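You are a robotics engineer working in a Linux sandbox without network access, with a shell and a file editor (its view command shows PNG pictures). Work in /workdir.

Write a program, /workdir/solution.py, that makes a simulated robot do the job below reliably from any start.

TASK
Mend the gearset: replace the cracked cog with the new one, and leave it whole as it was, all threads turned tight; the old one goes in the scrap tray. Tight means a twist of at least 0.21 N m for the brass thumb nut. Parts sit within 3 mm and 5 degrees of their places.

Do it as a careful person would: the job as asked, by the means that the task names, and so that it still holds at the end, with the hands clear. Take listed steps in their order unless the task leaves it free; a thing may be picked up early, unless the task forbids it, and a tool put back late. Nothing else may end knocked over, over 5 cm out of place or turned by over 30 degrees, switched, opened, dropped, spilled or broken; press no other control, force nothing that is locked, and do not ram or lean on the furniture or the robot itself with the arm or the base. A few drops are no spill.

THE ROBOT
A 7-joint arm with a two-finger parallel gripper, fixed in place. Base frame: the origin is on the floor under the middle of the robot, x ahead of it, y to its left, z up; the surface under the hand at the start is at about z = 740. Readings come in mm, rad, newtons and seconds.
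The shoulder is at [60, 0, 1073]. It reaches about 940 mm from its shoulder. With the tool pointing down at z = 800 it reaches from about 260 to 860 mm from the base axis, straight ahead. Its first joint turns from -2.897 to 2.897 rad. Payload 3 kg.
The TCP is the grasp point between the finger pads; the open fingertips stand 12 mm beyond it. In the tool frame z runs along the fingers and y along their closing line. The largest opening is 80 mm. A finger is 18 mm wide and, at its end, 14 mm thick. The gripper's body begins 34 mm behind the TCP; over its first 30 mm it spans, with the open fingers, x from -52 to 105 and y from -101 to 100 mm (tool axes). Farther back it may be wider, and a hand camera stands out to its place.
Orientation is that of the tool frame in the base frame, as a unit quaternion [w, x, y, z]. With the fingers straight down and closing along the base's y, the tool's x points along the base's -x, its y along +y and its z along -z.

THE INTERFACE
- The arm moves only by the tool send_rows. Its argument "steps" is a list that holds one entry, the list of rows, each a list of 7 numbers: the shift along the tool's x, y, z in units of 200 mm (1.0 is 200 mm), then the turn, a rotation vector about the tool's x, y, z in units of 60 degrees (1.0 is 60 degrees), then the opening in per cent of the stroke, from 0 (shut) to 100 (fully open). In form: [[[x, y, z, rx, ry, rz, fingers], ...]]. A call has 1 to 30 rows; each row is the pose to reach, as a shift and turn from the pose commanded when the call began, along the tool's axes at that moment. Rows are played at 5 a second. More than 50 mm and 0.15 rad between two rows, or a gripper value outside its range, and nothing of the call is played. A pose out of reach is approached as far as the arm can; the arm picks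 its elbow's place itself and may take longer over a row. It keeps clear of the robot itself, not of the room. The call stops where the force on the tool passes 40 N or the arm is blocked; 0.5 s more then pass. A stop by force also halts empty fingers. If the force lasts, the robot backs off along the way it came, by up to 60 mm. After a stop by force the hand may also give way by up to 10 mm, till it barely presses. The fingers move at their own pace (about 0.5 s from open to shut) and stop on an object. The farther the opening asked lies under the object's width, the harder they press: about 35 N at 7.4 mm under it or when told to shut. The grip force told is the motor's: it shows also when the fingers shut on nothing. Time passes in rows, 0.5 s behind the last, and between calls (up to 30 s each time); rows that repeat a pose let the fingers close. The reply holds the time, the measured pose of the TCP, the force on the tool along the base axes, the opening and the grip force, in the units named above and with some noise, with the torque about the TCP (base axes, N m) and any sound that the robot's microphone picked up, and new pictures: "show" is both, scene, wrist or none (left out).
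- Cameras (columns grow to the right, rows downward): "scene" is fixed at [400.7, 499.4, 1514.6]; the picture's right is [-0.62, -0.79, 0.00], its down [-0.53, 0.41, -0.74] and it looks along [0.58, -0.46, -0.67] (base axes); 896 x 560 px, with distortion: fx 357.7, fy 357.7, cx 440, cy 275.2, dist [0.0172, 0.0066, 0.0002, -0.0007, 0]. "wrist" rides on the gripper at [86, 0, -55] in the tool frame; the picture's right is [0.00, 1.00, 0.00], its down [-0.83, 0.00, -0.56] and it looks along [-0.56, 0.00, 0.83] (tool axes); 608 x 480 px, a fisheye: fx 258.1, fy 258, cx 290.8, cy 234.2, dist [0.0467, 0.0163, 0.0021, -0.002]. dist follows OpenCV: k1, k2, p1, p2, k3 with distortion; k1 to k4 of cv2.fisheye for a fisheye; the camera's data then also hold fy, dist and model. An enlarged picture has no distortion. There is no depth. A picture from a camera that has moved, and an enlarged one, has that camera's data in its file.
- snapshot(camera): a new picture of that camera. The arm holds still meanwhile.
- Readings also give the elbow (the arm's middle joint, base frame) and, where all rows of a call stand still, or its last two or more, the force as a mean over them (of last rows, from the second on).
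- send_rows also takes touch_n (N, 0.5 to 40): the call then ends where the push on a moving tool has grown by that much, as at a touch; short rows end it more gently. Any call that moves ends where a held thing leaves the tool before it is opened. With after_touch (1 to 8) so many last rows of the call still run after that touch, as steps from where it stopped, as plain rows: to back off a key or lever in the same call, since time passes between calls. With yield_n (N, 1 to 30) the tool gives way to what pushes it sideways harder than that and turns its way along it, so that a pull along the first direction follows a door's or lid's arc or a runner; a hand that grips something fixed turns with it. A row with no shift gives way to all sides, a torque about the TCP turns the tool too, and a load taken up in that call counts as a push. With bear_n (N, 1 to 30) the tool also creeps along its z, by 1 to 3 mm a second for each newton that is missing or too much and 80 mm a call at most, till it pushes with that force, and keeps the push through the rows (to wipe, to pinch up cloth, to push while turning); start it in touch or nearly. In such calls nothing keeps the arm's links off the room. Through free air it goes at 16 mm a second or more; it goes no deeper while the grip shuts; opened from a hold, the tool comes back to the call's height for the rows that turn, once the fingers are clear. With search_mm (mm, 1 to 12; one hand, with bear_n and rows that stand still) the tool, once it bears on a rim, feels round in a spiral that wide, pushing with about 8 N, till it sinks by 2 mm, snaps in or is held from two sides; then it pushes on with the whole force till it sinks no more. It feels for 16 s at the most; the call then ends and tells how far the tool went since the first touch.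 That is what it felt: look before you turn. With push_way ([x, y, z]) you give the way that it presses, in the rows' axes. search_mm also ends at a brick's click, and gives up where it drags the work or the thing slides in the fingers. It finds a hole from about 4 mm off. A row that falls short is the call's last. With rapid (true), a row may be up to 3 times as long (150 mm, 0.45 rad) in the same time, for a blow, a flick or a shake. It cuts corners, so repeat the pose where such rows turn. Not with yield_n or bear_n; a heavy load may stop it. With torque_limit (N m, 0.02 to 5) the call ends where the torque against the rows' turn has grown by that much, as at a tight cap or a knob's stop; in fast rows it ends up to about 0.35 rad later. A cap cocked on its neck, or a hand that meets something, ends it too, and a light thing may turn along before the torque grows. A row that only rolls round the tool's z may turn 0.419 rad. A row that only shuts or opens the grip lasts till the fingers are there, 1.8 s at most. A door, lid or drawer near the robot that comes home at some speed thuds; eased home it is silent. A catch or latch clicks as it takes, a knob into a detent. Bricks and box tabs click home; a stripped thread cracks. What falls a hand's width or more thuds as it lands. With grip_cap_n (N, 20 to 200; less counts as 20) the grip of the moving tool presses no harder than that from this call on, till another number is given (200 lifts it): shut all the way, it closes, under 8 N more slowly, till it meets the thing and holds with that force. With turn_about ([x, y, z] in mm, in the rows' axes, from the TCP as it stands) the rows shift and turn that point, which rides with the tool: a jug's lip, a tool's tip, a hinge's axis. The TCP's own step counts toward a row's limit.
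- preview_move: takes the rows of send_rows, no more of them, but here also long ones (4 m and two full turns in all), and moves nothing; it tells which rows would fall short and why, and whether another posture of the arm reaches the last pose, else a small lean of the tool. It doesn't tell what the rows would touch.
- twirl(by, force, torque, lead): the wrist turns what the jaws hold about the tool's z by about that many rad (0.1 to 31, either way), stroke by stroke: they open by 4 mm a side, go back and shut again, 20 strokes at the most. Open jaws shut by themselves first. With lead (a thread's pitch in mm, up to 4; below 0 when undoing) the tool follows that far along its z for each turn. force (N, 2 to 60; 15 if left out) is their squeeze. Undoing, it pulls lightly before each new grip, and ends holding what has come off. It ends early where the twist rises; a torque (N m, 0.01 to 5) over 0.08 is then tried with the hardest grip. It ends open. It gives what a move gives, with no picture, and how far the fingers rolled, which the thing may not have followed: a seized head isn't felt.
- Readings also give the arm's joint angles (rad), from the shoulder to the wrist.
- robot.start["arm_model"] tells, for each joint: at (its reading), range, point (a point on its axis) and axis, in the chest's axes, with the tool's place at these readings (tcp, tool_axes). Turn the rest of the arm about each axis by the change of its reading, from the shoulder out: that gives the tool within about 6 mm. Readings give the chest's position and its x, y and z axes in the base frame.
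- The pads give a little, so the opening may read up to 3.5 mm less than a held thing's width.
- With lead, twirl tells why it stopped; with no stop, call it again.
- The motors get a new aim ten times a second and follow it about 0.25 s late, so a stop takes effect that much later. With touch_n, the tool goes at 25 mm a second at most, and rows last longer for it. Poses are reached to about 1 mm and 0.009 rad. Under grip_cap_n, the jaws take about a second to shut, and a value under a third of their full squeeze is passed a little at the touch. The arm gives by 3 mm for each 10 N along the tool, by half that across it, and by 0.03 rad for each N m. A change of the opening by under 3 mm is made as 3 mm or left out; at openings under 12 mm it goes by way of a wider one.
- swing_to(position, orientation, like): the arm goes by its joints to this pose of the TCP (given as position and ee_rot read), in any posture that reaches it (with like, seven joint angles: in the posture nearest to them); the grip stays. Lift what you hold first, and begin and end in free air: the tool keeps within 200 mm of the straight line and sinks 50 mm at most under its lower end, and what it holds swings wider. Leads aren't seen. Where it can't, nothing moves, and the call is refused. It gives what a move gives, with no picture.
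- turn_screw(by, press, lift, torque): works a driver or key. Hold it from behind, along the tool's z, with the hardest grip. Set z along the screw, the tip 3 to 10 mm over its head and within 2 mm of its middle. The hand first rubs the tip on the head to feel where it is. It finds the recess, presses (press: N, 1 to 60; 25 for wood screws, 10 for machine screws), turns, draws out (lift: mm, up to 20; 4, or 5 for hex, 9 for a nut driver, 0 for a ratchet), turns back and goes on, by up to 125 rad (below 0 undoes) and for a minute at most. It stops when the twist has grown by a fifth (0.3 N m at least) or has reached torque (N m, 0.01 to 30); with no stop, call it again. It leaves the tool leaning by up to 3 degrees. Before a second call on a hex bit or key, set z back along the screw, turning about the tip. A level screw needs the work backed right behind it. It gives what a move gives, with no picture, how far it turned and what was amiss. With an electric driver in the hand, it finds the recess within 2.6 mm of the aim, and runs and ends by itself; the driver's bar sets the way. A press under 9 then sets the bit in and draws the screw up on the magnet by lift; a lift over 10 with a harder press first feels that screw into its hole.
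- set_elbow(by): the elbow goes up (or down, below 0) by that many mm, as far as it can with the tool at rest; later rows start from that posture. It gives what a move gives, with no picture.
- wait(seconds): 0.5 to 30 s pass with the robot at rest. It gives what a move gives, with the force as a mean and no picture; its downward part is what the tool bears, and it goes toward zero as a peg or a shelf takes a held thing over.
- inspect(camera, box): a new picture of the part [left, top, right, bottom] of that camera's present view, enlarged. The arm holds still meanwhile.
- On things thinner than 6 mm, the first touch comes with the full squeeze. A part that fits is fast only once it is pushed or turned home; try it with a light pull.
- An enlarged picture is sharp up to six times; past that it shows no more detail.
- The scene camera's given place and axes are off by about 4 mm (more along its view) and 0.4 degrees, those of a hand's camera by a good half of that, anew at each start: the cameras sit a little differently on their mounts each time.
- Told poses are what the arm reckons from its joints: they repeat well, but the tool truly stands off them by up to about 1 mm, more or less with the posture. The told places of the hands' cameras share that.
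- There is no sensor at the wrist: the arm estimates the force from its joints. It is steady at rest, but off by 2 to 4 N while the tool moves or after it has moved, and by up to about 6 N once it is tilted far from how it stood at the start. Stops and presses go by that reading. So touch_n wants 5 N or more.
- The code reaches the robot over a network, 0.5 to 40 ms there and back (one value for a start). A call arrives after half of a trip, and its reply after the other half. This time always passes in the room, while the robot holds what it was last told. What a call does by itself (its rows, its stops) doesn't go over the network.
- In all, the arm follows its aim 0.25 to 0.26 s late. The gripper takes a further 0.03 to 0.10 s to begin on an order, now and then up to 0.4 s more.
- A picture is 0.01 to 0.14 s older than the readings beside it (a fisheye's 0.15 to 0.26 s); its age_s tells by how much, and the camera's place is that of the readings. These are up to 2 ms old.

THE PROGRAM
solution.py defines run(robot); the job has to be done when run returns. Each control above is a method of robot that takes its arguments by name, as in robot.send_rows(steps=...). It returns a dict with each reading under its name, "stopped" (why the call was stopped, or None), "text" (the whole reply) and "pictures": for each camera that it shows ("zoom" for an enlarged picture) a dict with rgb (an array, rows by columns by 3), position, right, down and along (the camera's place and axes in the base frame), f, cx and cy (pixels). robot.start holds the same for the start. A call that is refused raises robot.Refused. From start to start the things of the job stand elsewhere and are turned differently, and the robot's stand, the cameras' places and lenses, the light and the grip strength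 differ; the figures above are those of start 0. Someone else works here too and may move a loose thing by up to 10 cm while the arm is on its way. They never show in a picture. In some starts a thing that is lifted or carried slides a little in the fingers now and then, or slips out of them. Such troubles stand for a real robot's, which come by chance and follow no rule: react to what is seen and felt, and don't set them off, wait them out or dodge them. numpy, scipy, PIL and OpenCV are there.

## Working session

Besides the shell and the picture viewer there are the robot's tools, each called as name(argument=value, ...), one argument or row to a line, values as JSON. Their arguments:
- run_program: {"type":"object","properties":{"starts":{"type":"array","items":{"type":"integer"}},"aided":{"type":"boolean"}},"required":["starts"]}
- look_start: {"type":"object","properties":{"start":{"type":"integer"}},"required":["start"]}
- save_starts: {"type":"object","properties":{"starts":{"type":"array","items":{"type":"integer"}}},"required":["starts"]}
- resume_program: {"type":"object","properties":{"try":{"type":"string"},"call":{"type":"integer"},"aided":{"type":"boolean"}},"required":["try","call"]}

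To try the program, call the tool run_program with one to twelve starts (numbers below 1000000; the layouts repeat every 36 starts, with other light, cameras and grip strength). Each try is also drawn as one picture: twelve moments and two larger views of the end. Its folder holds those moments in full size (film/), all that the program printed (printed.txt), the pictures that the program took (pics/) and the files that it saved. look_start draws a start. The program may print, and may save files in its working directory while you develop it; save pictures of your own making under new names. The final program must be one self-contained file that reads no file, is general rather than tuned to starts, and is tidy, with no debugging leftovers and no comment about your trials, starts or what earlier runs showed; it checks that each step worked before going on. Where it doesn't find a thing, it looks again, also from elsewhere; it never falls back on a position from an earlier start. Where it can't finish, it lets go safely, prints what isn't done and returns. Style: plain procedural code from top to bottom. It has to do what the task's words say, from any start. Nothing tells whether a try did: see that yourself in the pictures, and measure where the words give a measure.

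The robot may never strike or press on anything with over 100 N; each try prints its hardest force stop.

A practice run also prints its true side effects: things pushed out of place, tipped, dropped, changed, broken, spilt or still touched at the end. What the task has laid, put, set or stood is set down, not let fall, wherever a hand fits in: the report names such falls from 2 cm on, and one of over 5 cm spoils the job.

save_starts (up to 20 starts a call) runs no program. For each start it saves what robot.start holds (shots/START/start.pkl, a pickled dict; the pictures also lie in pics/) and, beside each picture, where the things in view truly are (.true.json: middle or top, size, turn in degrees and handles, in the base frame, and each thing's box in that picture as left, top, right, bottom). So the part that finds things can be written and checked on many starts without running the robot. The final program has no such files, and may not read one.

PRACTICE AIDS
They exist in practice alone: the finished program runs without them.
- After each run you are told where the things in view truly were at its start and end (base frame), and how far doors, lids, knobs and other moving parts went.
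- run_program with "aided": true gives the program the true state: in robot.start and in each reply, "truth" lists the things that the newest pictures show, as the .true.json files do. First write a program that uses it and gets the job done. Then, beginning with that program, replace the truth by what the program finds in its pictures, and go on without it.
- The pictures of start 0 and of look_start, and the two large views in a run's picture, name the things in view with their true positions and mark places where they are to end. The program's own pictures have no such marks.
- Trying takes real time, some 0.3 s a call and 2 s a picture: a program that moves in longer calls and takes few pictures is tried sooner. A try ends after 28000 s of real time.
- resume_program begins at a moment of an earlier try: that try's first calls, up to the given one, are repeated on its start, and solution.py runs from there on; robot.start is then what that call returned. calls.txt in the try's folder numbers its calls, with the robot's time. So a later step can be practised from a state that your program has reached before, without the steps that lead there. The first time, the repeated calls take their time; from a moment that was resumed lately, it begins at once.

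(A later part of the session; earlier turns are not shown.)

```bash
cd /workdir && ls && cat mk.sh && wc -l src/*.py
```

```text
__pycache__
devlib.py
e1.py
e2.py
e3.py
e4.py
e5.py
e6.py
e7.py
mk.sh
mont.py
pics
reach.py
runs
shots
solution.py
src
src_020
src_023
src_024
start0
summ.py
tmp
vis.py
#!/bin/bash
# ./mk.sh [extra files]: dev build; ./mk.sh final: clean build
cd /workdir
if [ "$1" = final ]; then cat src/p[1-5].py > solution.py; else cat src/p[1-5].py src/dev.py "$@" > solution.py; fi
python3 -m py_compile solution.py && (python3 -m pyflakes solution.py 2>/dev/null | grep -v redefinition | head)
   74 src/dev.py
  257 src/p1.py
  242 src/p2.py
  232 src/p3.py
  403 src/p4.py
  341 src/p5.py
 1549 total
```

```bash
cd /workdir && cat src/p1.py src/p2.py
```

```text
"""Mend the planetary gearset: swap its cracked cog for the new one and close it again.

Lengths are in mm and angles in degrees. A pose is a 4x4 matrix. The gearset's frame has its
origin on the floor under the sun shaft, x along the two studs and one cog on its -y side.
"""
from itertools import combinations
from types import SimpleNamespace

import cv2
import numpy as np
from scipy.ndimage import binary_fill_holes, distance_transform_edt
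from scipy.optimize import least_squares
from scipy.spatial.distance import cdist
from scipy.spatial.transform import Rotation

TABLE = 740.0
PLATE = TABLE + 14
GEAR_TOP = TABLE + 30
GUARD_SEAT = TABLE + 50
NUT_SEAT = TABLE + 55
KNOB_SEAT = TABLE + 75
SHAFT_TOP = TABLE + 91
SCREWS = np.array([[109.8 * i, 79.9 * j, PLATE + 1.6] for i in (-1, 1) for j in (-1, 1)])
STUDS = np.array([[-104.0, 0.0], [104.0, 0.0]])
PINS = 44 * np.array([[np.cos(a), np.sin(a)] for a in np.radians([-90, 30, 150])])
STUD_TOP = TABLE + 65
PIN_TOP = TABLE + 45
PITCH = 1.25
TWIST = 0.33


class Trouble(Exception):
    """A step did not work out, and may be tried again."""


class Stuck(Exception):
    """The job cannot go on."""


# ---------------------------------------------------------------- geometry

def spin(degrees, axis=(0, 0, 1)):
    return Rotation.from_rotvec(np.radians(degrees) * np.asarray(axis, float)).as_matrix()


def pose(position, rotation=np.eye(3)):
    matrix = np.eye(4)
    matrix[:3, :3], matrix[:3, 3] = rotation, position
    return matrix


def offset(change):
    """The pose made of three shifts and a rotation vector."""
    return pose(change[:3], Rotation.from_rotvec(np.radians(change[3:])).as_matrix())


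def upright(xy, z, yaw):
    return pose([xy[0], xy[1], z], spin(yaw))


def turned(frame, degrees, axis=(0, 0, 1)):
    return frame @ pose([0, 0, 0], spin(degrees, axis))


def yaw_of(frame):
    return heading(frame[:2, 0])


def tilt_of(frame):
    return np.degrees(np.arccos(np.clip(frame[2, 2], -1, 1)))


def apart(frame, other):
    return np.linalg.norm(frame[:2, 3] - other[:2, 3])


def placed(frame, points):
    return np.asarray(points, float) @ frame[:3, :3].T + frame[:3, 3]


def heading(vector):
    return np.degrees(np.arctan2(vector[1], vector[0]))


def wrapped(angle, period=360):
    return (angle + period / 2) % period - period / 2


def circle(radius, z, count, middle=(0, 0)):
    a = np.linspace(0, 2 * np.pi, count, endpoint=False)
    return np.c_[middle[0] + radius * np.cos(a), middle[1] + radius * np.sin(a), np.full(count, z)]


def border(half_x, half_y, z):
    corners = np.array([[half_x, half_y, z], [-half_x, half_y, z], [-half_x, -half_y, z], [half_x, -half_y, z]])
    return np.linspace(corners, np.roll(corners, 1, 0), half_x // 3, endpoint=False).reshape(-1, 3)


# ---------------------------------------------------------------- cameras

def make_view(picture, mount=np.eye(4), tool=None, width=None):
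    """A picture with its camera's pose, corrected by the mount, and the hand as it then stood."""
    axes = np.array([picture["right"], picture["down"], picture["along"]], float).T
    told = pose(picture["position"], Rotation.from_matrix(axes).as_matrix())
    return SimpleNamespace(picture=picture, rgb=picture["rgb"], told=told, pose=told @ mount, tool=tool, width=width)


def lens_curve(picture):
    """Angles off the optical axis and the image radii, in focal lengths, that they fall on."""
    k = picture["dist"]
    if picture.get("model") == "fisheye":
        angle = np.linspace(0, 1.5, 600)
        return angle, angle * np.polyval([k[3], k[2], k[1], k[0], 1], angle ** 2)
    angle = np.linspace(0, 1.1, 600)
    return angle, np.tan(angle) * np.polyval([k[4], k[1], k[0], 1], np.tan(angle) ** 2)


def project(view, points):
    p = view.picture
    x, y, z = np.moveaxis(placed(np.linalg.inv(view.pose), points), -1, 0)
    off = np.maximum(np.hypot(x, y), 1e-9)
    scale = np.interp(np.arctan2(off, z), *lens_curve(p)) / off
    return np.stack([p["cx"] + p["f"] * x * scale, p["cy"] + p["fy"] * y * scale], -1)


def rays(view, pixels):
    p = view.picture
    x, y = (pixels[..., 0] - p["cx"]) / p["f"], (pixels[..., 1] - p["cy"]) / p["fy"]
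    off = np.maximum(np.hypot(x, y), 1e-9)
    angle = np.interp(off, *lens_curve(p)[::-1])
    return np.stack([x / off * np.sin(angle), y / off * np.sin(angle), np.cos(angle)], -1) @ view.pose[:3, :3].T


def on_level(view, pixels, z):
    way = rays(view, np.asarray(pixels, float))
    return view.pose[:3, 3] + way * ((z - view.pose[2, 3]) / np.minimum(way[..., 2:], -1e-3))


def sample(view, image, points):
    """The image's values where the points show; zero outside it."""
    at = project(view, points).astype(np.float32)
    rows = at.reshape(-1, at.shape[-2], 2)
    return cv2.remap(image, rows, None, cv2.INTER_LINEAR).reshape(at.shape[:-1] + image.shape[2:])


def level_grid(half_x, half_y, step, z):
    x, y = np.meshgrid(np.arange(-half_x, half_x + step / 2, step), np.arange(-half_y, half_y + step / 2, step))
    return np.stack([x, y, np.full(x.shape, z)], -1)


def grey(view):
    return view.rgb.astype(np.float32).mean(2)


def colour_mask(view, colour, faint=False):
    """The pixels of a colour, out to where it has faded to half its strength."""
    r, g, b = np.moveaxis(cv2.GaussianBlur(view.rgb.astype(np.float32), (0, 0), 0.6), -1, 0)
    if colour == "red":
        strength = r - g
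        mask = (strength > 0.22 * r + 5) & (np.abs(g - b) < 0.5 * strength)
    elif colour == "teal":
        strength = np.minimum(g, 1.15 * b) - r
        mask = (strength > (0.14 if faint else 0.27) * g + 4) & (b < 1.7 * g)
    else:
        strength = np.minimum(r, g) - b
        mask = (strength > 0.27 * r + 4) & (r > 0.9 * g)
    core = mask & (strength > 0.55 * cv2.dilate(strength * mask, np.ones((7, 7), np.uint8)))
    return mask & (cv2.morphologyEx(core.astype(np.uint8), cv2.MORPH_CLOSE, np.ones((5, 5), np.uint8)) > 0)


def dark_marks(view, size):
    """How much darker than its surroundings each pixel is, as a share of them."""
    image = cv2.GaussianBlur(grey(view), (0, 0), 0.7)
    around = cv2.morphologyEx(image, cv2.MORPH_CLOSE, np.ones((size, size), np.uint8))
    return (around - image) / (around + 20)


def blobs(view, mask, z):
    """The middle and width of each patch of the mask, taken to be at height z."""
    count, _, stats, middles = cv2.connectedComponentsWithStats(mask.astype(np.uint8))
    found = []
    for i in range(1, count):
        if stats[i, cv2.CC_STAT_AREA] < 25:
            continue
        middle = on_level(view, middles[i], z)
        a, b, c = rays(view, middles[i] + np.array([[0, 0], [1, 0], [0, 1]]))
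        area = stats[i, cv2.CC_STAT_AREA] * np.linalg.norm(np.cross(b - a, c - a))
        width = 2 * np.sqrt(area / np.pi) * np.linalg.norm(middle - view.pose[:3, 3])
        found.append((middle, width))
    return found


# ---------------------------------------------------------------- finding the gearset

def spot_gearset(view):
    """The gearset's rough pose: a red knob in a dark ring, between two nuts, over three cogs."""
    light = grey(view)
    teal, brass = (cv2.blur(colour_mask(view, c).astype(np.float32), (3, 3)) for c in ("teal", "brass"))
    dots = cv2.dilate(dark_marks(view, 7), np.ones((5, 5), np.uint8))
    nuts = np.vstack([circle(9, NUT_SEAT + 12, 8, stud) for stud in STUDS])
    cogs = np.vstack([circle(14, GEAR_TOP + 2, 8, pin) for pin in PINS])
    corners = np.vstack([circle(12, PLATE, 8, screw) for screw in SCREWS])
    best, best_score = None, 1.3
    for middle, width in blobs(view, colour_mask(view, "red"), SHAFT_TOP - 7):
        if not 35 < width < 70:
            continue
        frames = [upright(middle, 0, yaw) for yaw in range(360)]

        def seen(image, points):
            return sample(view, image, np.array([placed(frame, points) for frame in frames]))

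        ring = np.median(seen(light, circle(76, GEAR_TOP, 24)))
        plate = np.median(seen(light, corners), 1)
        score = (1 - (ring + 1) / (plate + 1) + seen(brass, nuts).mean(1) + seen(teal, cogs).mean(1)
                 + 2 * np.minimum(seen(dots, SCREWS), 0.25).mean(1))
        score = np.convolve(np.tile(score, 3), np.ones(5) / 5, "same")[360:720]
        if score.max() > best_score:
            best, best_score = frames[score.argmax()], score.max()
    return best


def gearset_marks(view, gearset, reach):
    """The base's screws and the shaft's top, each as its place in the gearset and its pixel."""
    marks = []
    for screw in SCREWS:
        grid = placed(gearset, screw + level_grid(reach + 8, reach + 8, 0.25, 0))
        patch = sample(view, grey(view), grid)
        dot = cv2.GaussianBlur(patch, (0, 0), 4)[32:-32, 32:-32]
        around = cv2.GaussianBlur(patch, (0, 0), 12)[32:-32, 32:-32]
        depth = (around - dot) / (np.median(patch) + 1)
        if patch.min() > 0 and depth.max() > 0.1 and np.median(patch) > 110:
            at = np.unravel_index(depth.argmax(), depth.shape)
            marks.append((screw, project(view, grid[32:-32, 32:-32][at])))
    top = np.array([0, 0, SHAFT_TOP - 1.3])
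    for middle, width in blobs(view, colour_mask(view, "brass"), top[2]):
        if 8 < width < 15 and np.linalg.norm(middle - placed(gearset, top)) < reach:
            marks.append((top, project(view, middle)))
    return marks


def calibrate(views, gearset):
    """Fit the gearset's pose and the hand camera's true seat to marks seen from several sides.
    Gives both, and the number of marks that agree with them."""
    x = np.r_[gearset[:2, 3], yaw_of(gearset), np.zeros(6)]

    def misses(x):
        frame, out = upright(x, 0, x[2]), []
        for view, seen in zip(views, marks):
            view.pose = view.told @ offset(x[3:])
            out += [(on_level(view, pixel, place[2]) - placed(frame, place))[:2] for place, pixel in seen]
        return np.r_[np.ravel(out), x[3:] * [0.1, 0.1, 0.05, 0.8, 0.8, 0.8]]

    for reach, loss in ((11, "soft_l1"), (4, "cauchy")):
        marks = [gearset_marks(view, gearset, reach) for view in views]
        x = least_squares(misses, x, loss=loss, f_scale=0.5).x
        gearset, miss = upright(x, 0, x[2]), misses(x)[:-6]
    return gearset, offset(x[3:]), np.sum(np.linalg.norm(miss.reshape(-1, 2), axis=1) < 1)


# ---------------------------------------------------------------- the leaflet and the free table

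LEAFLET_MARKS = (("red", [[152, 142, 0], [-100, 78, 0], [102, 48, 0], [192, 176, 0]]), ("teal", [[-151, 141, 0]]))
LEAFLET_SHEET = pose([0, 0, TABLE], spin(60, (1, 0, 0)))


def spot_leaflet(views, gearset):
    """The pose of the foot of the leaflet that stands by the gearset, from its coloured marks."""
    shifts = level_grid(140, 100, 4, 0).reshape(-1, 1, 3) + [0, 195, 0]
    images = [[cv2.GaussianBlur(colour_mask(view, colour).astype(np.float32), (0, 0), 2.5)
               for colour, _ in LEAFLET_MARKS] for view in views]
    best, best_score = None, 4.0
    for side in (gearset, turned(gearset, 180)):
        for yaw in range(-12, 13, 2):
            sheet = upright((0, 0), 0, yaw) @ LEAFLET_SHEET
            seen = [np.hstack([sample(view, image, placed(side, placed(sheet, marks) + shifts))
                               for image, (_, marks) in zip(masks, LEAFLET_MARKS)])
                    for view, masks in zip(views, images)]
            score = np.sqrt(np.sum(seen, 0)).sum(1)
            if score.max() > best_score:
                best, best_score = side @ pose(shifts[score.argmax(), 0], spin(yaw)), score.max()
    return best


def behind_leaflet(leaflet, eye, points):
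    """Whether the leaflet stands between the eye and each point."""
    if leaflet is None:
        return np.zeros(np.shape(points)[:-1], bool)
    into = np.linalg.inv(leaflet @ LEAFLET_SHEET)
    eye, points = placed(into, eye), placed(into, points)
    share = eye[2] / (eye[2] - points[..., 2:] + 1e-9)
    x, y, _ = np.moveaxis(eye + (points - eye) * share, -1, 0)
    return (share[..., 0] > 0) & (share[..., 0] < 1) & (np.abs(x) < 220) & (np.abs(y - 150) < 165)


def behind_hand(view, way):
    """Whether the gripper's own body or fingers hide what lies along each ray."""
    eye, way = placed(np.linalg.inv(view.tool), view.pose[:3, 3]), way @ view.tool[:3, :3]
    hidden = way[..., 2] < -0.4 * way[..., 0]
    for face in (11, 0, -11):
        reach = (face - eye[0]) / np.minimum(way[..., 0], -1e-6)
        side, z = np.abs(eye[1] + reach * way[..., 1]) - view.width / 2, eye[2] + reach * way[..., 2]
        hidden |= (side > -1.5) & (side < 19 + np.maximum(0, 10 - z) * 0.7) & (z < 14.5)
    return hidden


def free_table(views, gearset, leaflet):
    """Places on the table round the gearset, and how much bare top lies round each."""
    step = 8
    local = level_grid(600, 520, step, TABLE)
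    grid = placed(gearset, local)
    near = (np.abs(local[..., 0]) < 260) & (np.abs(local[..., 1]) < 200)
    on_plate = (np.abs(local[..., 0]) < 135) & (np.abs(local[..., 1]) < 105)
    bare = np.zeros(near.shape, bool)
    for view in views:
        eye = view.pose[:3, 3]
        colour = sample(view, cv2.blur(view.rgb.astype(np.float32), (3, 3)), grid)
        shown = (colour.min(2) > 20) & ~behind_hand(view, grid - eye) & ~behind_leaflet(leaflet, eye, grid)
        if (shown & near & ~on_plate).sum() < 100:
            continue
        shade = np.log(colour + 5) - np.log(np.median(colour[shown & near & ~on_plate], 0) + 5)
        light = shade.mean(2)
        edge = cv2.morphologyEx(shade, cv2.MORPH_GRADIENT, np.ones((3, 3), np.uint8)).max(2) > 0.1
        plain = shown & ~on_plate & ~edge & (np.ptp(shade, axis=2) < 0.11) & (light > -0.45) & (light < 0.25)
        _, labels = cv2.connectedComponents(plain.astype(np.uint8), connectivity=4)
        bare |= plain & np.isin(labels, labels[plain & near])
    if leaflet is not None:
        x, y, _ = np.moveaxis(placed(np.linalg.inv(leaflet), grid), -1, 0)
        bare &= (np.abs(x) > 215) | (np.abs(y - 95) > 105)
    return grid.reshape(-1, 3), step * distance_transform_edt(np.pad(bare, 1))[1:-1, 1:-1].ravel()


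# ---------------------------------------------------------------- the parts' outlines

def disc(radius):
    return lambda x, y: np.hypot(x, y) - radius


def lobed(tip, root, count, crest, foot):
    def outline(x, y):
        phase = np.abs(wrapped(np.arctan2(y, x) * count / (2 * np.pi), 1))
        return np.hypot(x, y) - np.interp(phase, [crest, foot], [tip, root])
    return outline


def oblong(half_x, half_y):
    return lambda x, y: np.maximum(np.abs(x) - half_x, np.abs(y) - half_y)


def make_kind(colour, tiers, period, grips=(), half=None):
    """A kind of part. Its frame lies in the middle of its underside, and each tier is (from z, to z,
    radius, outline). It looks the same again after a turn by the period. A grip is (width, z); the
    first is for the standing part and the last for the lying one."""
    radius, height = max(tier[2] for tier in tiers), tiers[-1][1]
    return SimpleNamespace(colour=colour, tiers=tiers, period=period, grips=grips, radius=radius, height=height,
                           half=half or (radius, radius), span=np.hypot(radius, height / 2))


TEETH = (0.5, 15.8, 24, lobed(24, 18.6, 18, 0.08, 0.3))
COG = make_kind("teal", [TEETH, (16, 31.5, 12, disc(12))], 20, [(23.3, 30), (47, 14.5)])
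SUN = make_kind("brass", [TEETH, (16, 36, 13, disc(13)), (36, 61, 9.5, disc(9.5)), (61, 77, 6, disc(6))], 20)
KNOB = make_kind("red", [(0.2, 15.7, 26, lobed(26, 24.1, 10, 0.1, 0.45))], 36, [(49.5, 13.5)])
NUT = make_kind("brass", [(0, 5, 9.5, disc(9.5)), (5, 15.7, 14.5, lobed(14.5, 13, 12, 0.03, 0.35))], 30, [(28.5, 14.5)])
GUARD = make_kind("teal", [(5, 22.7, 19, disc(19))], 180, [(37.7, 20)], half=(120, 88))
BASE = make_kind("grey", [(0, 14, 160, oblong(127, 97)), (14, 30, 86, disc(86))], 180, half=(127, 97))
TRAY = make_kind("red", [(0, 30, 78, oblong(58.5, 48.5))], 180, half=(60, 50))


def lowest(kind, where):
    """The height of the part's lowest point."""
    rims = [(z, radius) for low, high, radius, _ in kind.tiers for z in (low, high)]
    rims += [(0, kind.half[1])] if kind is GUARD else []
    return where[2, 3] + min(z * where[2, 2] - radius * np.hypot(*where[2, :2]) for z, radius in rims)


def outline_gap(kind, where, eye, way, smooth=False):
    """How far each ray passes outside the part, or its smooth hull; below zero where it meets it."""
    eye, way = placed(np.linalg.inv(where), eye), way @ where[:3, :3]
    climb = np.copysign(np.maximum(np.abs(way[:, 2]), 1e-6), way[:, 2])
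    nearest = way @ ([0, 0, kind.height / 2] - eye)
    gaps = []
    for low, high, radius, outline in kind.tiers:
        outline = disc(0.96 * radius) if smooth else outline
        ends = np.clip((np.array([[low], [high]]) - eye[2]) / climb, nearest - kind.span - 5, nearest + kind.span + 5)
        reach = np.linspace(*ends, 9)
        gaps.append(outline(eye[0] + reach * way[:, 0], eye[1] + reach * way[:, 1]).min(0))
    return np.min(gaps, 0)


def pixel_rays(view):
    return rays(view, np.moveaxis(np.indices(view.rgb.shape[:2])[::-1], 0, -1))


def own_colour(kind, view, others, faint=False):
    """Where the view shows the kind's colour, and where other known parts account for that."""
    mask = colour_mask(view, kind.colour, faint)
    way = pixel_rays(view)[mask]
    taken = np.zeros_like(mask)
    for other in others:
        if other.kind.colour == kind.colour:
            taken[mask] |= outline_gap(other.kind, other.pose, view.pose[:3, 3], way) < 2.5
    return mask, taken


def under_base(where, eye, way, distance):
    """Whether each ray meets the gearset's plate or ring before it has gone the distance."""
    hidden = np.zeros(way.shape[:-1], bool)
    eye, way = placed(np.linalg.inv(where), eye), way @ where[:3, :3]
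    for _, top, _, outline in BASE.tiers:
        reach = (top - eye[2]) / np.minimum(way[..., 2], -1e-6)
        hidden |= (reach < distance) & (outline(eye[0] + reach * way[..., 0], eye[1] + reach * way[..., 1]) < 1)
    return hidden


def part_pixels(kind, view, where, others, held):
    """The rays round a part that tell something about it, and whether each shows its colour."""
    mask, taken = own_colour(kind, view, others, faint=True)
    way = pixel_rays(view)
    middle = placed(where, [0, 0, kind.height / 2]) - view.pose[:3, 3]
    telling = (np.linalg.norm(np.cross(way, middle), axis=2) < kind.span + 12) & (way @ middle > 0)
    telling &= cv2.erode(view.rgb.max(2), np.ones((3, 3), np.uint8)) > 3
    if not held:
        telling &= ~taken & ~behind_hand(view, way)
    elif kind is COG:
        hub = SimpleNamespace(**{**vars(COG), "tiers": COG.tiers[1:]})
        telling[telling] = (~behind_hand(view, way[telling])
                            | (outline_gap(hub, where, view.pose[:3, 3], way[telling]) < -1))
    if kind is NUT:
        glare = (view.rgb[..., :2] > 0.95 * view.rgb[..., :2].max((0, 1))).all(2)
        telling &= mask | (cv2.dilate(glare.astype(np.uint8), np.ones((3, 3), np.uint8)) == 0)
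    for colour in {"red", "teal", "brass"} - {kind.colour}:
        telling &= mask | (cv2.dilate(colour_mask(view, colour).astype(np.uint8), np.ones((7, 7), np.uint8)) == 0)
    for other in others:
        if other.kind is BASE:
            telling &= mask | ~under_base(other.pose, view.pose[:3, 3], way, np.linalg.norm(middle))
    keep = np.random.default_rng(0).permutation(int(telling.sum()))[:9000]
    return view.pose[:3, 3], way[telling][keep], binary_fill_holes(mask)[telling][keep]


def fit_part(kind, views, guess, freedom, others=(), held=False):
    """Move a part's outline onto its colour in the views. The freedom says how far it may have
    shifted along and tipped about the base's axes, and turned about its own.
    Gives its pose and the share of it that agrees with the views."""
    freedom = np.array(freedom, float)
    steps = np.eye(6)[freedom > 0] * [0.2, 0.2, 0.2, 0.6, 0.6, 0.6]
    middle = pose(placed(guess, [0, 0, kind.height / 2]))
    pixels = [part_pixels(kind, view, guess, others, held) for view in views]
    colour = np.concatenate([shown for _, _, shown in pixels])
    if colour.sum() < 30:
        return guess, 0.0

    def moved(x):
        return turned(middle @ offset(np.r_[x[:5], 0]) @ np.linalg.inv(middle) @ guess, x[5])

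    def gaps(x, some, smooth=False):
        return np.concatenate([outline_gap(kind, moved(x), eye, way[use], smooth)
                               for (eye, way, _), use in zip(pixels, some)])

    x, every = np.zeros(6), [np.ones(len(way), bool) for _, way, _ in pixels]
    may_tip = freedom[3] > 0 and kind is not TRAY
    for soft in (4.0, 2.0, 1.5, 0.6) if may_tip else (4.0, 2.0, 1.0, 0.6):
        smooth = may_tip and soft >= 2
        if freedom[5] >= kind.period / 2 and soft > 1 and not smooth:
            turns = [np.r_[x[:5], turn * kind.period] for turn in np.linspace(-0.5, 0.5, 12, endpoint=False)]
            x = min(turns, key=lambda x: np.sum((gaps(x, every) < 0) != colour))
        edge = [np.abs(outline_gap(kind, moved(x), eye, way, smooth)) < 4 * soft for eye, way, _ in pixels]
        shown = colour[np.concatenate(edge)]

        def misfit(x):
            inside = 0.5 - 0.5 * np.tanh(gaps(x, edge, smooth) / soft)
            return np.r_[(inside - shown) / 2, x / np.maximum(freedom, 1e-3)]

        for _ in range(3):
            miss = misfit(x)
            slopes = np.stack([misfit(x + step / 2) - misfit(x - step / 2) for step in steps], 1)
            x = x - np.linalg.lstsq(slopes, miss, rcond=None)[0] @ steps
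    gap = gaps(x, every)
    return moved(x), np.sum((gap < 0) & colour) / max(np.sum((gap < 0) | (colour & (gap < 5))), 1)


def turn_guard_to_ears(view, where):
    """Turn the guard's pose till the faint edges of its two clear ears fit the view."""
    arc = np.radians(np.linspace(-75, 75, 9))
    flank = np.linspace([90, 20.8], [106, 16.7], 10)
    out = np.vstack([[[0.25, 0.97]] * 10, [[0.25, -0.97]] * 10, np.c_[np.cos(arc), np.sin(arc)]])
    edge = np.vstack([flank, flank * [1, -1], STUDS[1] + 16.7 * out[20:]])
    light = np.log(cv2.GaussianBlur(grey(view), (0, 0), 0.8) + 10)
    light[behind_hand(view, pixel_rays(view)) | (view.rgb.max(2) < 20)] = np.nan
    frames = [where @ pose([0, 0, 2.5], spin(turn)) for turn in np.arange(-90, 90, 0.1)]

    def along(ring):
        ring = np.c_[np.vstack([ring, -ring]), np.zeros(2 * len(ring))]
        return sample(view, light, np.array([placed(frame, ring) for frame in frames]))

    step = np.nan_to_num(along(edge + 1.5 * out) - along(edge - 1.5 * out))
    score = np.where(step < -0.12, 0.04, np.clip(step, -0.05, 0.08)).mean(1)
    top = np.roll(score, 900 - score.argmax())[880:921]
    weight = np.maximum(top - 0.6 * top.max(), 1e-9)
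    turn = 0.1 * (score.argmax() + weight @ np.arange(-20, 21) / weight.sum()) - 90
    return turned(where, turn), score.max() > 0.022
```

```bash
cd /workdir && cat src/p3.py
```

```text
# ---------------------------------------------------------------- the arm's reach and room

# A state of the tool is (x, y, z, lean about x, lean about y, yaw); its yaw counts whole turns.
DOWN = np.diag([-1.0, 1.0, -1.0])
SHOULDER = np.array([60.0, 0.0, 1073.0])
UPPER_ARM, FOREARM = 326.6, 392.8
ELBOW_CRANK = np.radians(12)
YAW_RANGE = (-105, 195)
HIGH = TABLE + 350
HOVER = 50

# The gripper's body, the box at its back, the camera, its bracket and the wrist, in tool axes.
HAND = np.array([[[-24, -102, -100], [24, 102, -34]], [[-52, -19, -100], [0, 19, -45]],
                 [[62, -28, -120], [106, 28, -42]], [[0, -28, -120], [106, 28, -52]],
                 [[-60, -60, -270], [60, 60, -100]]], float)

# Balls that cover the wrist and the forearm: back along the forearm, to its left, and the radius.
ARM = np.array([[0, -15, 54], [0, 30, 54], [0, 75, 54], [55, 75, 46], [110, 70, 46], [165, 35, 62], [215, 0, 66],
                [270, 0, 66], [325, 0, 70], [384, 0, 80]], float)


def tool_pose(state):
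    return offset(np.r_[state[:5], 0]) @ pose([0, 0, 0], spin(state[5]) @ DOWN)


def lean_of(tool):
    return 180 - tilt_of(tool)


def tip_depth(tool, opening):
    """How far under the TCP the fingertips reach."""
    return np.abs(tool[2, :3]) @ [9, opening / 2 + 14, 12]


def state_of(tool, near_yaw):
    axis = np.cross([0, 0, 1], -tool[:3, 2])
    lean = axis / max(np.linalg.norm(axis), 1e-9) * lean_of(tool)
    yaw = yaw_of(offset(np.r_[0, 0, 0, lean])[:3, :3].T @ tool[:3, :3] @ DOWN)
    return np.r_[tool[:3, 3], lean[:2], near_yaw + wrapped(yaw - near_yaw)]


def bearing(position):
    return heading(position[:2] - SHOULDER[:2])


def raised(state, by):
    return state + [0, 0, by, 0, 0, 0]


def level_state(xy, z, yaw, farthest=790):
    """The tool straight down over a place, or as near to it and to the yaw as the arm allows."""
    out = np.asarray(xy[:2], float) - SHOULDER[:2]
    xy = SHOULDER[:2] + out * np.clip(np.linalg.norm(out), 330, farthest) / np.linalg.norm(out)
    return np.r_[xy, z, 0, 0, bearing(xy) + np.clip(45 + wrapped(yaw - bearing(xy) - 45), *YAW_RANGE)]


def wrist_at(tool):
    behind = tool[:3, 3] - 207 * tool[:3, 2]
    inward = (SHOULDER - behind) - tool[:3, 2] * ((SHOULDER - behind) @ tool[:3, 2])
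    return behind + 88 * inward / np.linalg.norm(inward)


def arm_balls(tool):
    """The middles of the balls that cover the arm, with its elbow up."""
    wrist = wrist_at(tool)
    span = np.linalg.norm(SHOULDER - wrist)
    bend = np.arccos(min(1, (FOREARM ** 2 + span ** 2 - UPPER_ARM ** 2) / (2 * FOREARM * span)))
    rise = np.arcsin((SHOULDER - wrist)[2] / span) + bend + ELBOW_CRANK
    back = spin(bearing(wrist)) @ [-np.cos(rise), 0, np.sin(rise)]
    left = np.cross(back, tool[:3, 2])
    return wrist + ARM[:, :2] @ [back, -left / np.linalg.norm(left)]


def reachable(state, spare=3):
    tool, out = tool_pose(state), state[:2] - SHOULDER[:2]
    radius = np.linalg.norm(out)
    return (np.linalg.norm(wrist_at(tool) - SHOULDER) < UPPER_ARM + FOREARM - spare and radius > 290
            and np.degrees(np.arcsin(tool[:2, 2] @ out / radius)) < 0.08 * radius - 12
            and YAW_RANGE[0] - 8 <= state[5] - bearing(state) <= YAW_RANGE[1] + 8)


def obstacles(job, but=None):
    """Points on the tops and rims of all that stands on the table, and those of the leaflet."""
    fixed = [border(127, 97, PLATE), border(110, 80, PLATE), circle(86, GEAR_TOP, 72), circle(66, GEAR_TOP, 48)]
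    fixed += [circle(radius, z, 8, stud) for stud in STUDS for radius, z in ((4, STUD_TOP), (11, GUARD_SEAT))]
    fixed += [circle(4, PIN_TOP, 4, pin) for pin in PINS]
    points = [placed(job.gearset, np.vstack(fixed))]
    for part in job.parts:
        if part is but or part is job.held or part.kind is BASE:
            continue
        if part.kind is TRAY:
            points.append(placed(part.pose, border(60, 50, 30)))
            continue
        points += [placed(part.pose, circle(radius, top, 20)) for _, top, radius, _ in part.kind.tiers]
        if part.kind is GUARD:
            points.append(placed(part.pose, np.vstack([circle(88, 5, 60), circle(16, 5, 12, STUDS[0]), circle(16, 5, 12, STUDS[1])])))
    tall = np.zeros((0, 3))
    if job.leaflet is not None:
        x, rise = (v.ravel() for v in np.meshgrid(np.linspace(-215, 215, 23), np.linspace(0, 1, 13)))
        tall = placed(job.leaflet, np.vstack([np.c_[x, 152 * rise, TABLE + 268 * rise],
                                              np.c_[x, 195 - 43 * rise, TABLE + 268 * rise][rise > 0]]))
    return np.vstack(points), tall


def box_gap(points, boxes):
    outside = np.maximum(np.maximum(boxes[:, None, 0] - points, points - boxes[:, None, 1]), 0)
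    return np.sqrt((outside ** 2).sum(2).min(initial=1e6))


def clearance(things, state, opening, load=None):
    """The least room between the things and the hand, its forearm and its load (kind, pose in the tool)."""
    tool = tool_pose(state)
    low, tall = (placed(np.linalg.inv(tool), points) for points in things)
    finger = np.array([[[-10, 0, -10], [10, 15, 12]], [[-12, 0, -36], [12, 36, -8]]]) + [0, opening / 2, 0]
    boxes = np.vstack([HAND, finger, np.sort(finger * [1, -1, 1], axis=1)])
    corners = np.array([[box[i, 0], box[j, 1], box[1, 2]] for box in HAND for i in (0, 1) for j in (0, 1)])
    room = [box_gap(low, boxes), box_gap(tall, boxes) - 12, placed(tool, corners)[:, 2].min() - TABLE]
    if load:
        kind, in_hand = load
        box = np.array([[[-kind.half[0], -kind.half[1], 0], [*kind.half, kind.height]]])
        room += [box_gap(placed(np.linalg.inv(in_hand), points), box) - spare for points, spare in ((low, 0), (tall, 12))]
    balls = arm_balls(tool)
    reach = np.minimum(cdist(balls, np.vstack(things)).min(1, initial=1e3), balls[:, 2] - TABLE)
    return min(room + [(reach - ARM[:, 2]).min() - 15])


def between(start, end, step, turn):
    """States from just after the start to the end, at most a step and a turn apart."""
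    change = end - start
    count = max(1, np.linalg.norm(change[:3]) / step, np.linalg.norm(change[3:]) / turn)
    return list(np.linspace(start, end, int(np.ceil(count)) + 1)[1:])


def route(job, goal):
    """The lowest free way to the goal: up, across (round one corner if need be) and down."""
    things, start = obstacles(job), job.state
    load = job.held and (job.held.kind, job.in_hand)
    opening = max(job.width, job.held.grip if job.held else job.opening)
    wanted = min(12, clearance(things, goal, opening, load) - 1)

    def way_at(z, via):
        up, over = np.r_[start[:2], z, start[3:]], np.r_[goal[:2], z, goal[3:]]
        corners = [up, over] if via is None else [up, np.r_[via[:2], (up + over)[2:] / 2], over]
        if not reachable(over, 1):
            corners[-1] = np.r_[level_state(over, z, 0, 760)[:2], over[2:]]
        states = [corners[0]] + [s for a, b in zip(corners, corners[1:]) for s in between(a, b, 12, 10)]
        if all(clearance(things, s, opening, load) >= wanted for s in states[::-1]):
            return corners + [goal]

    lowest = max(start[2], goal[2])
    vias = placed(job.gearset, level_grid(420, 200, 100, 0).reshape(-1, 3))
    vias = [via for via in vias if reachable(level_state(via, lowest, 0, 2000), 10)]
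    vias.sort(key=lambda via: np.linalg.norm(via[:2] - start[:2]) + np.linalg.norm(via[:2] - goal[:2]))
    plans = [(z, None) for z in np.arange(lowest, max(lowest, TABLE + 150) + 10, 10)]
    plans += [(z, via) for z in (lowest, max(lowest, TABLE + 140)) for via in vias[:16]]
    plans += [(z, None) for z in np.arange(TABLE + 170, HIGH + 1, 20) if z > lowest]
    for z, via in plans:
        way = way_at(z, via)
        if way:
            return way
    raise Trouble("there is no free way to go")


# ---------------------------------------------------------------- moving

def note(job, reply):
    """Take in a reply's readings, and notice if the held part has gone."""
    w, x, y, z = reply["ee_rot"]
    job.tool = pose(reply["position"], Rotation.from_quat([x, y, z, w]).as_matrix())
    job.state = state_of(job.tool, bearing(job.tool[:3, 3]) - np.degrees(reply["joint angles"][6]))
    job.width = reply["gripper_width"]
    if job.held:
        job.held.pose = job.tool @ job.in_hand
        if "left the tool" in (reply.get("stopped") or "") or job.width < job.held.grip - 6:
            part, job.held, job.opening = job.held, None, job.width
            part.known, part.fell = False, True
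            raise Trouble(f"the {part.name} left the fingers")
    return reply


def play(job, states, **how):
    """Send the tool through the states, with the fingers at the job's opening."""
    for first in range(0, len(states), 22):
        rows = []
        for state in states[first:first + 22]:
            step = np.linalg.inv(job.tool) @ tool_pose(state)
            turn = np.degrees(Rotation.from_matrix(step[:3, :3]).as_rotvec())
            rows.append([float(v) for v in (*step[:3, 3] / 200, *turn / 60, min(100, job.opening / 0.8))])
        try:
            reply = note(job, job.robot.send_rows(steps=[rows], **how))
        except job.robot.Refused as refusal:
            raise Trouble(f"a move was refused: {refusal}") from refusal
        if reply["stopped"]:
            break
    return reply


def go(job, *corners):
    """Move through free air in straight lines."""
    step = 25 if job.held else 40
    states = [s for a, b in zip((job.state, *corners), corners) for s in between(a, b, step, 7)]
    stopped = play(job, states + states[-1:])["stopped"]
    if not stopped and 3 < np.linalg.norm(job.state[:3] - corners[-1][:3]) < 25:
        stopped = play(job, between(job.state, corners[-1], step, 7))["stopped"]
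    if np.linalg.norm(job.state[:3] - corners[-1][:3]) > 10:
        raise Trouble(f"the arm fell short of its aim ({stopped or 'out of reach'})")


def travel(job, goal):
    """Go to the goal by a free way. Where the arm then lies over the leaflet, hold the elbow up."""
    go(job, *route(job, goal))
    if cdist(arm_balls(tool_pose(raised(goal, -HOVER))), obstacles(job)[1]).min(initial=1e3) < 130:
        note(job, job.robot.set_elbow(by=200))


def lower(job, goal, force=7):
    """Sink gently to the goal or to a touch. Gives how far above the goal the tool stopped."""
    play(job, between(job.state, goal, 2.5, 3), touch_n=force)
    return job.state[2] - goal[2]


def set_fingers(job, opening):
    job.opening = opening
    play(job, [job.state])


def look(job):
    """A picture from the hand's camera, once the arm has come to rest."""
    note(job, job.robot.wait(seconds=0.5))
    return make_view(job.robot.snapshot(camera="wrist")["pictures"]["wrist"], job.mount, job.tool, job.width)
```

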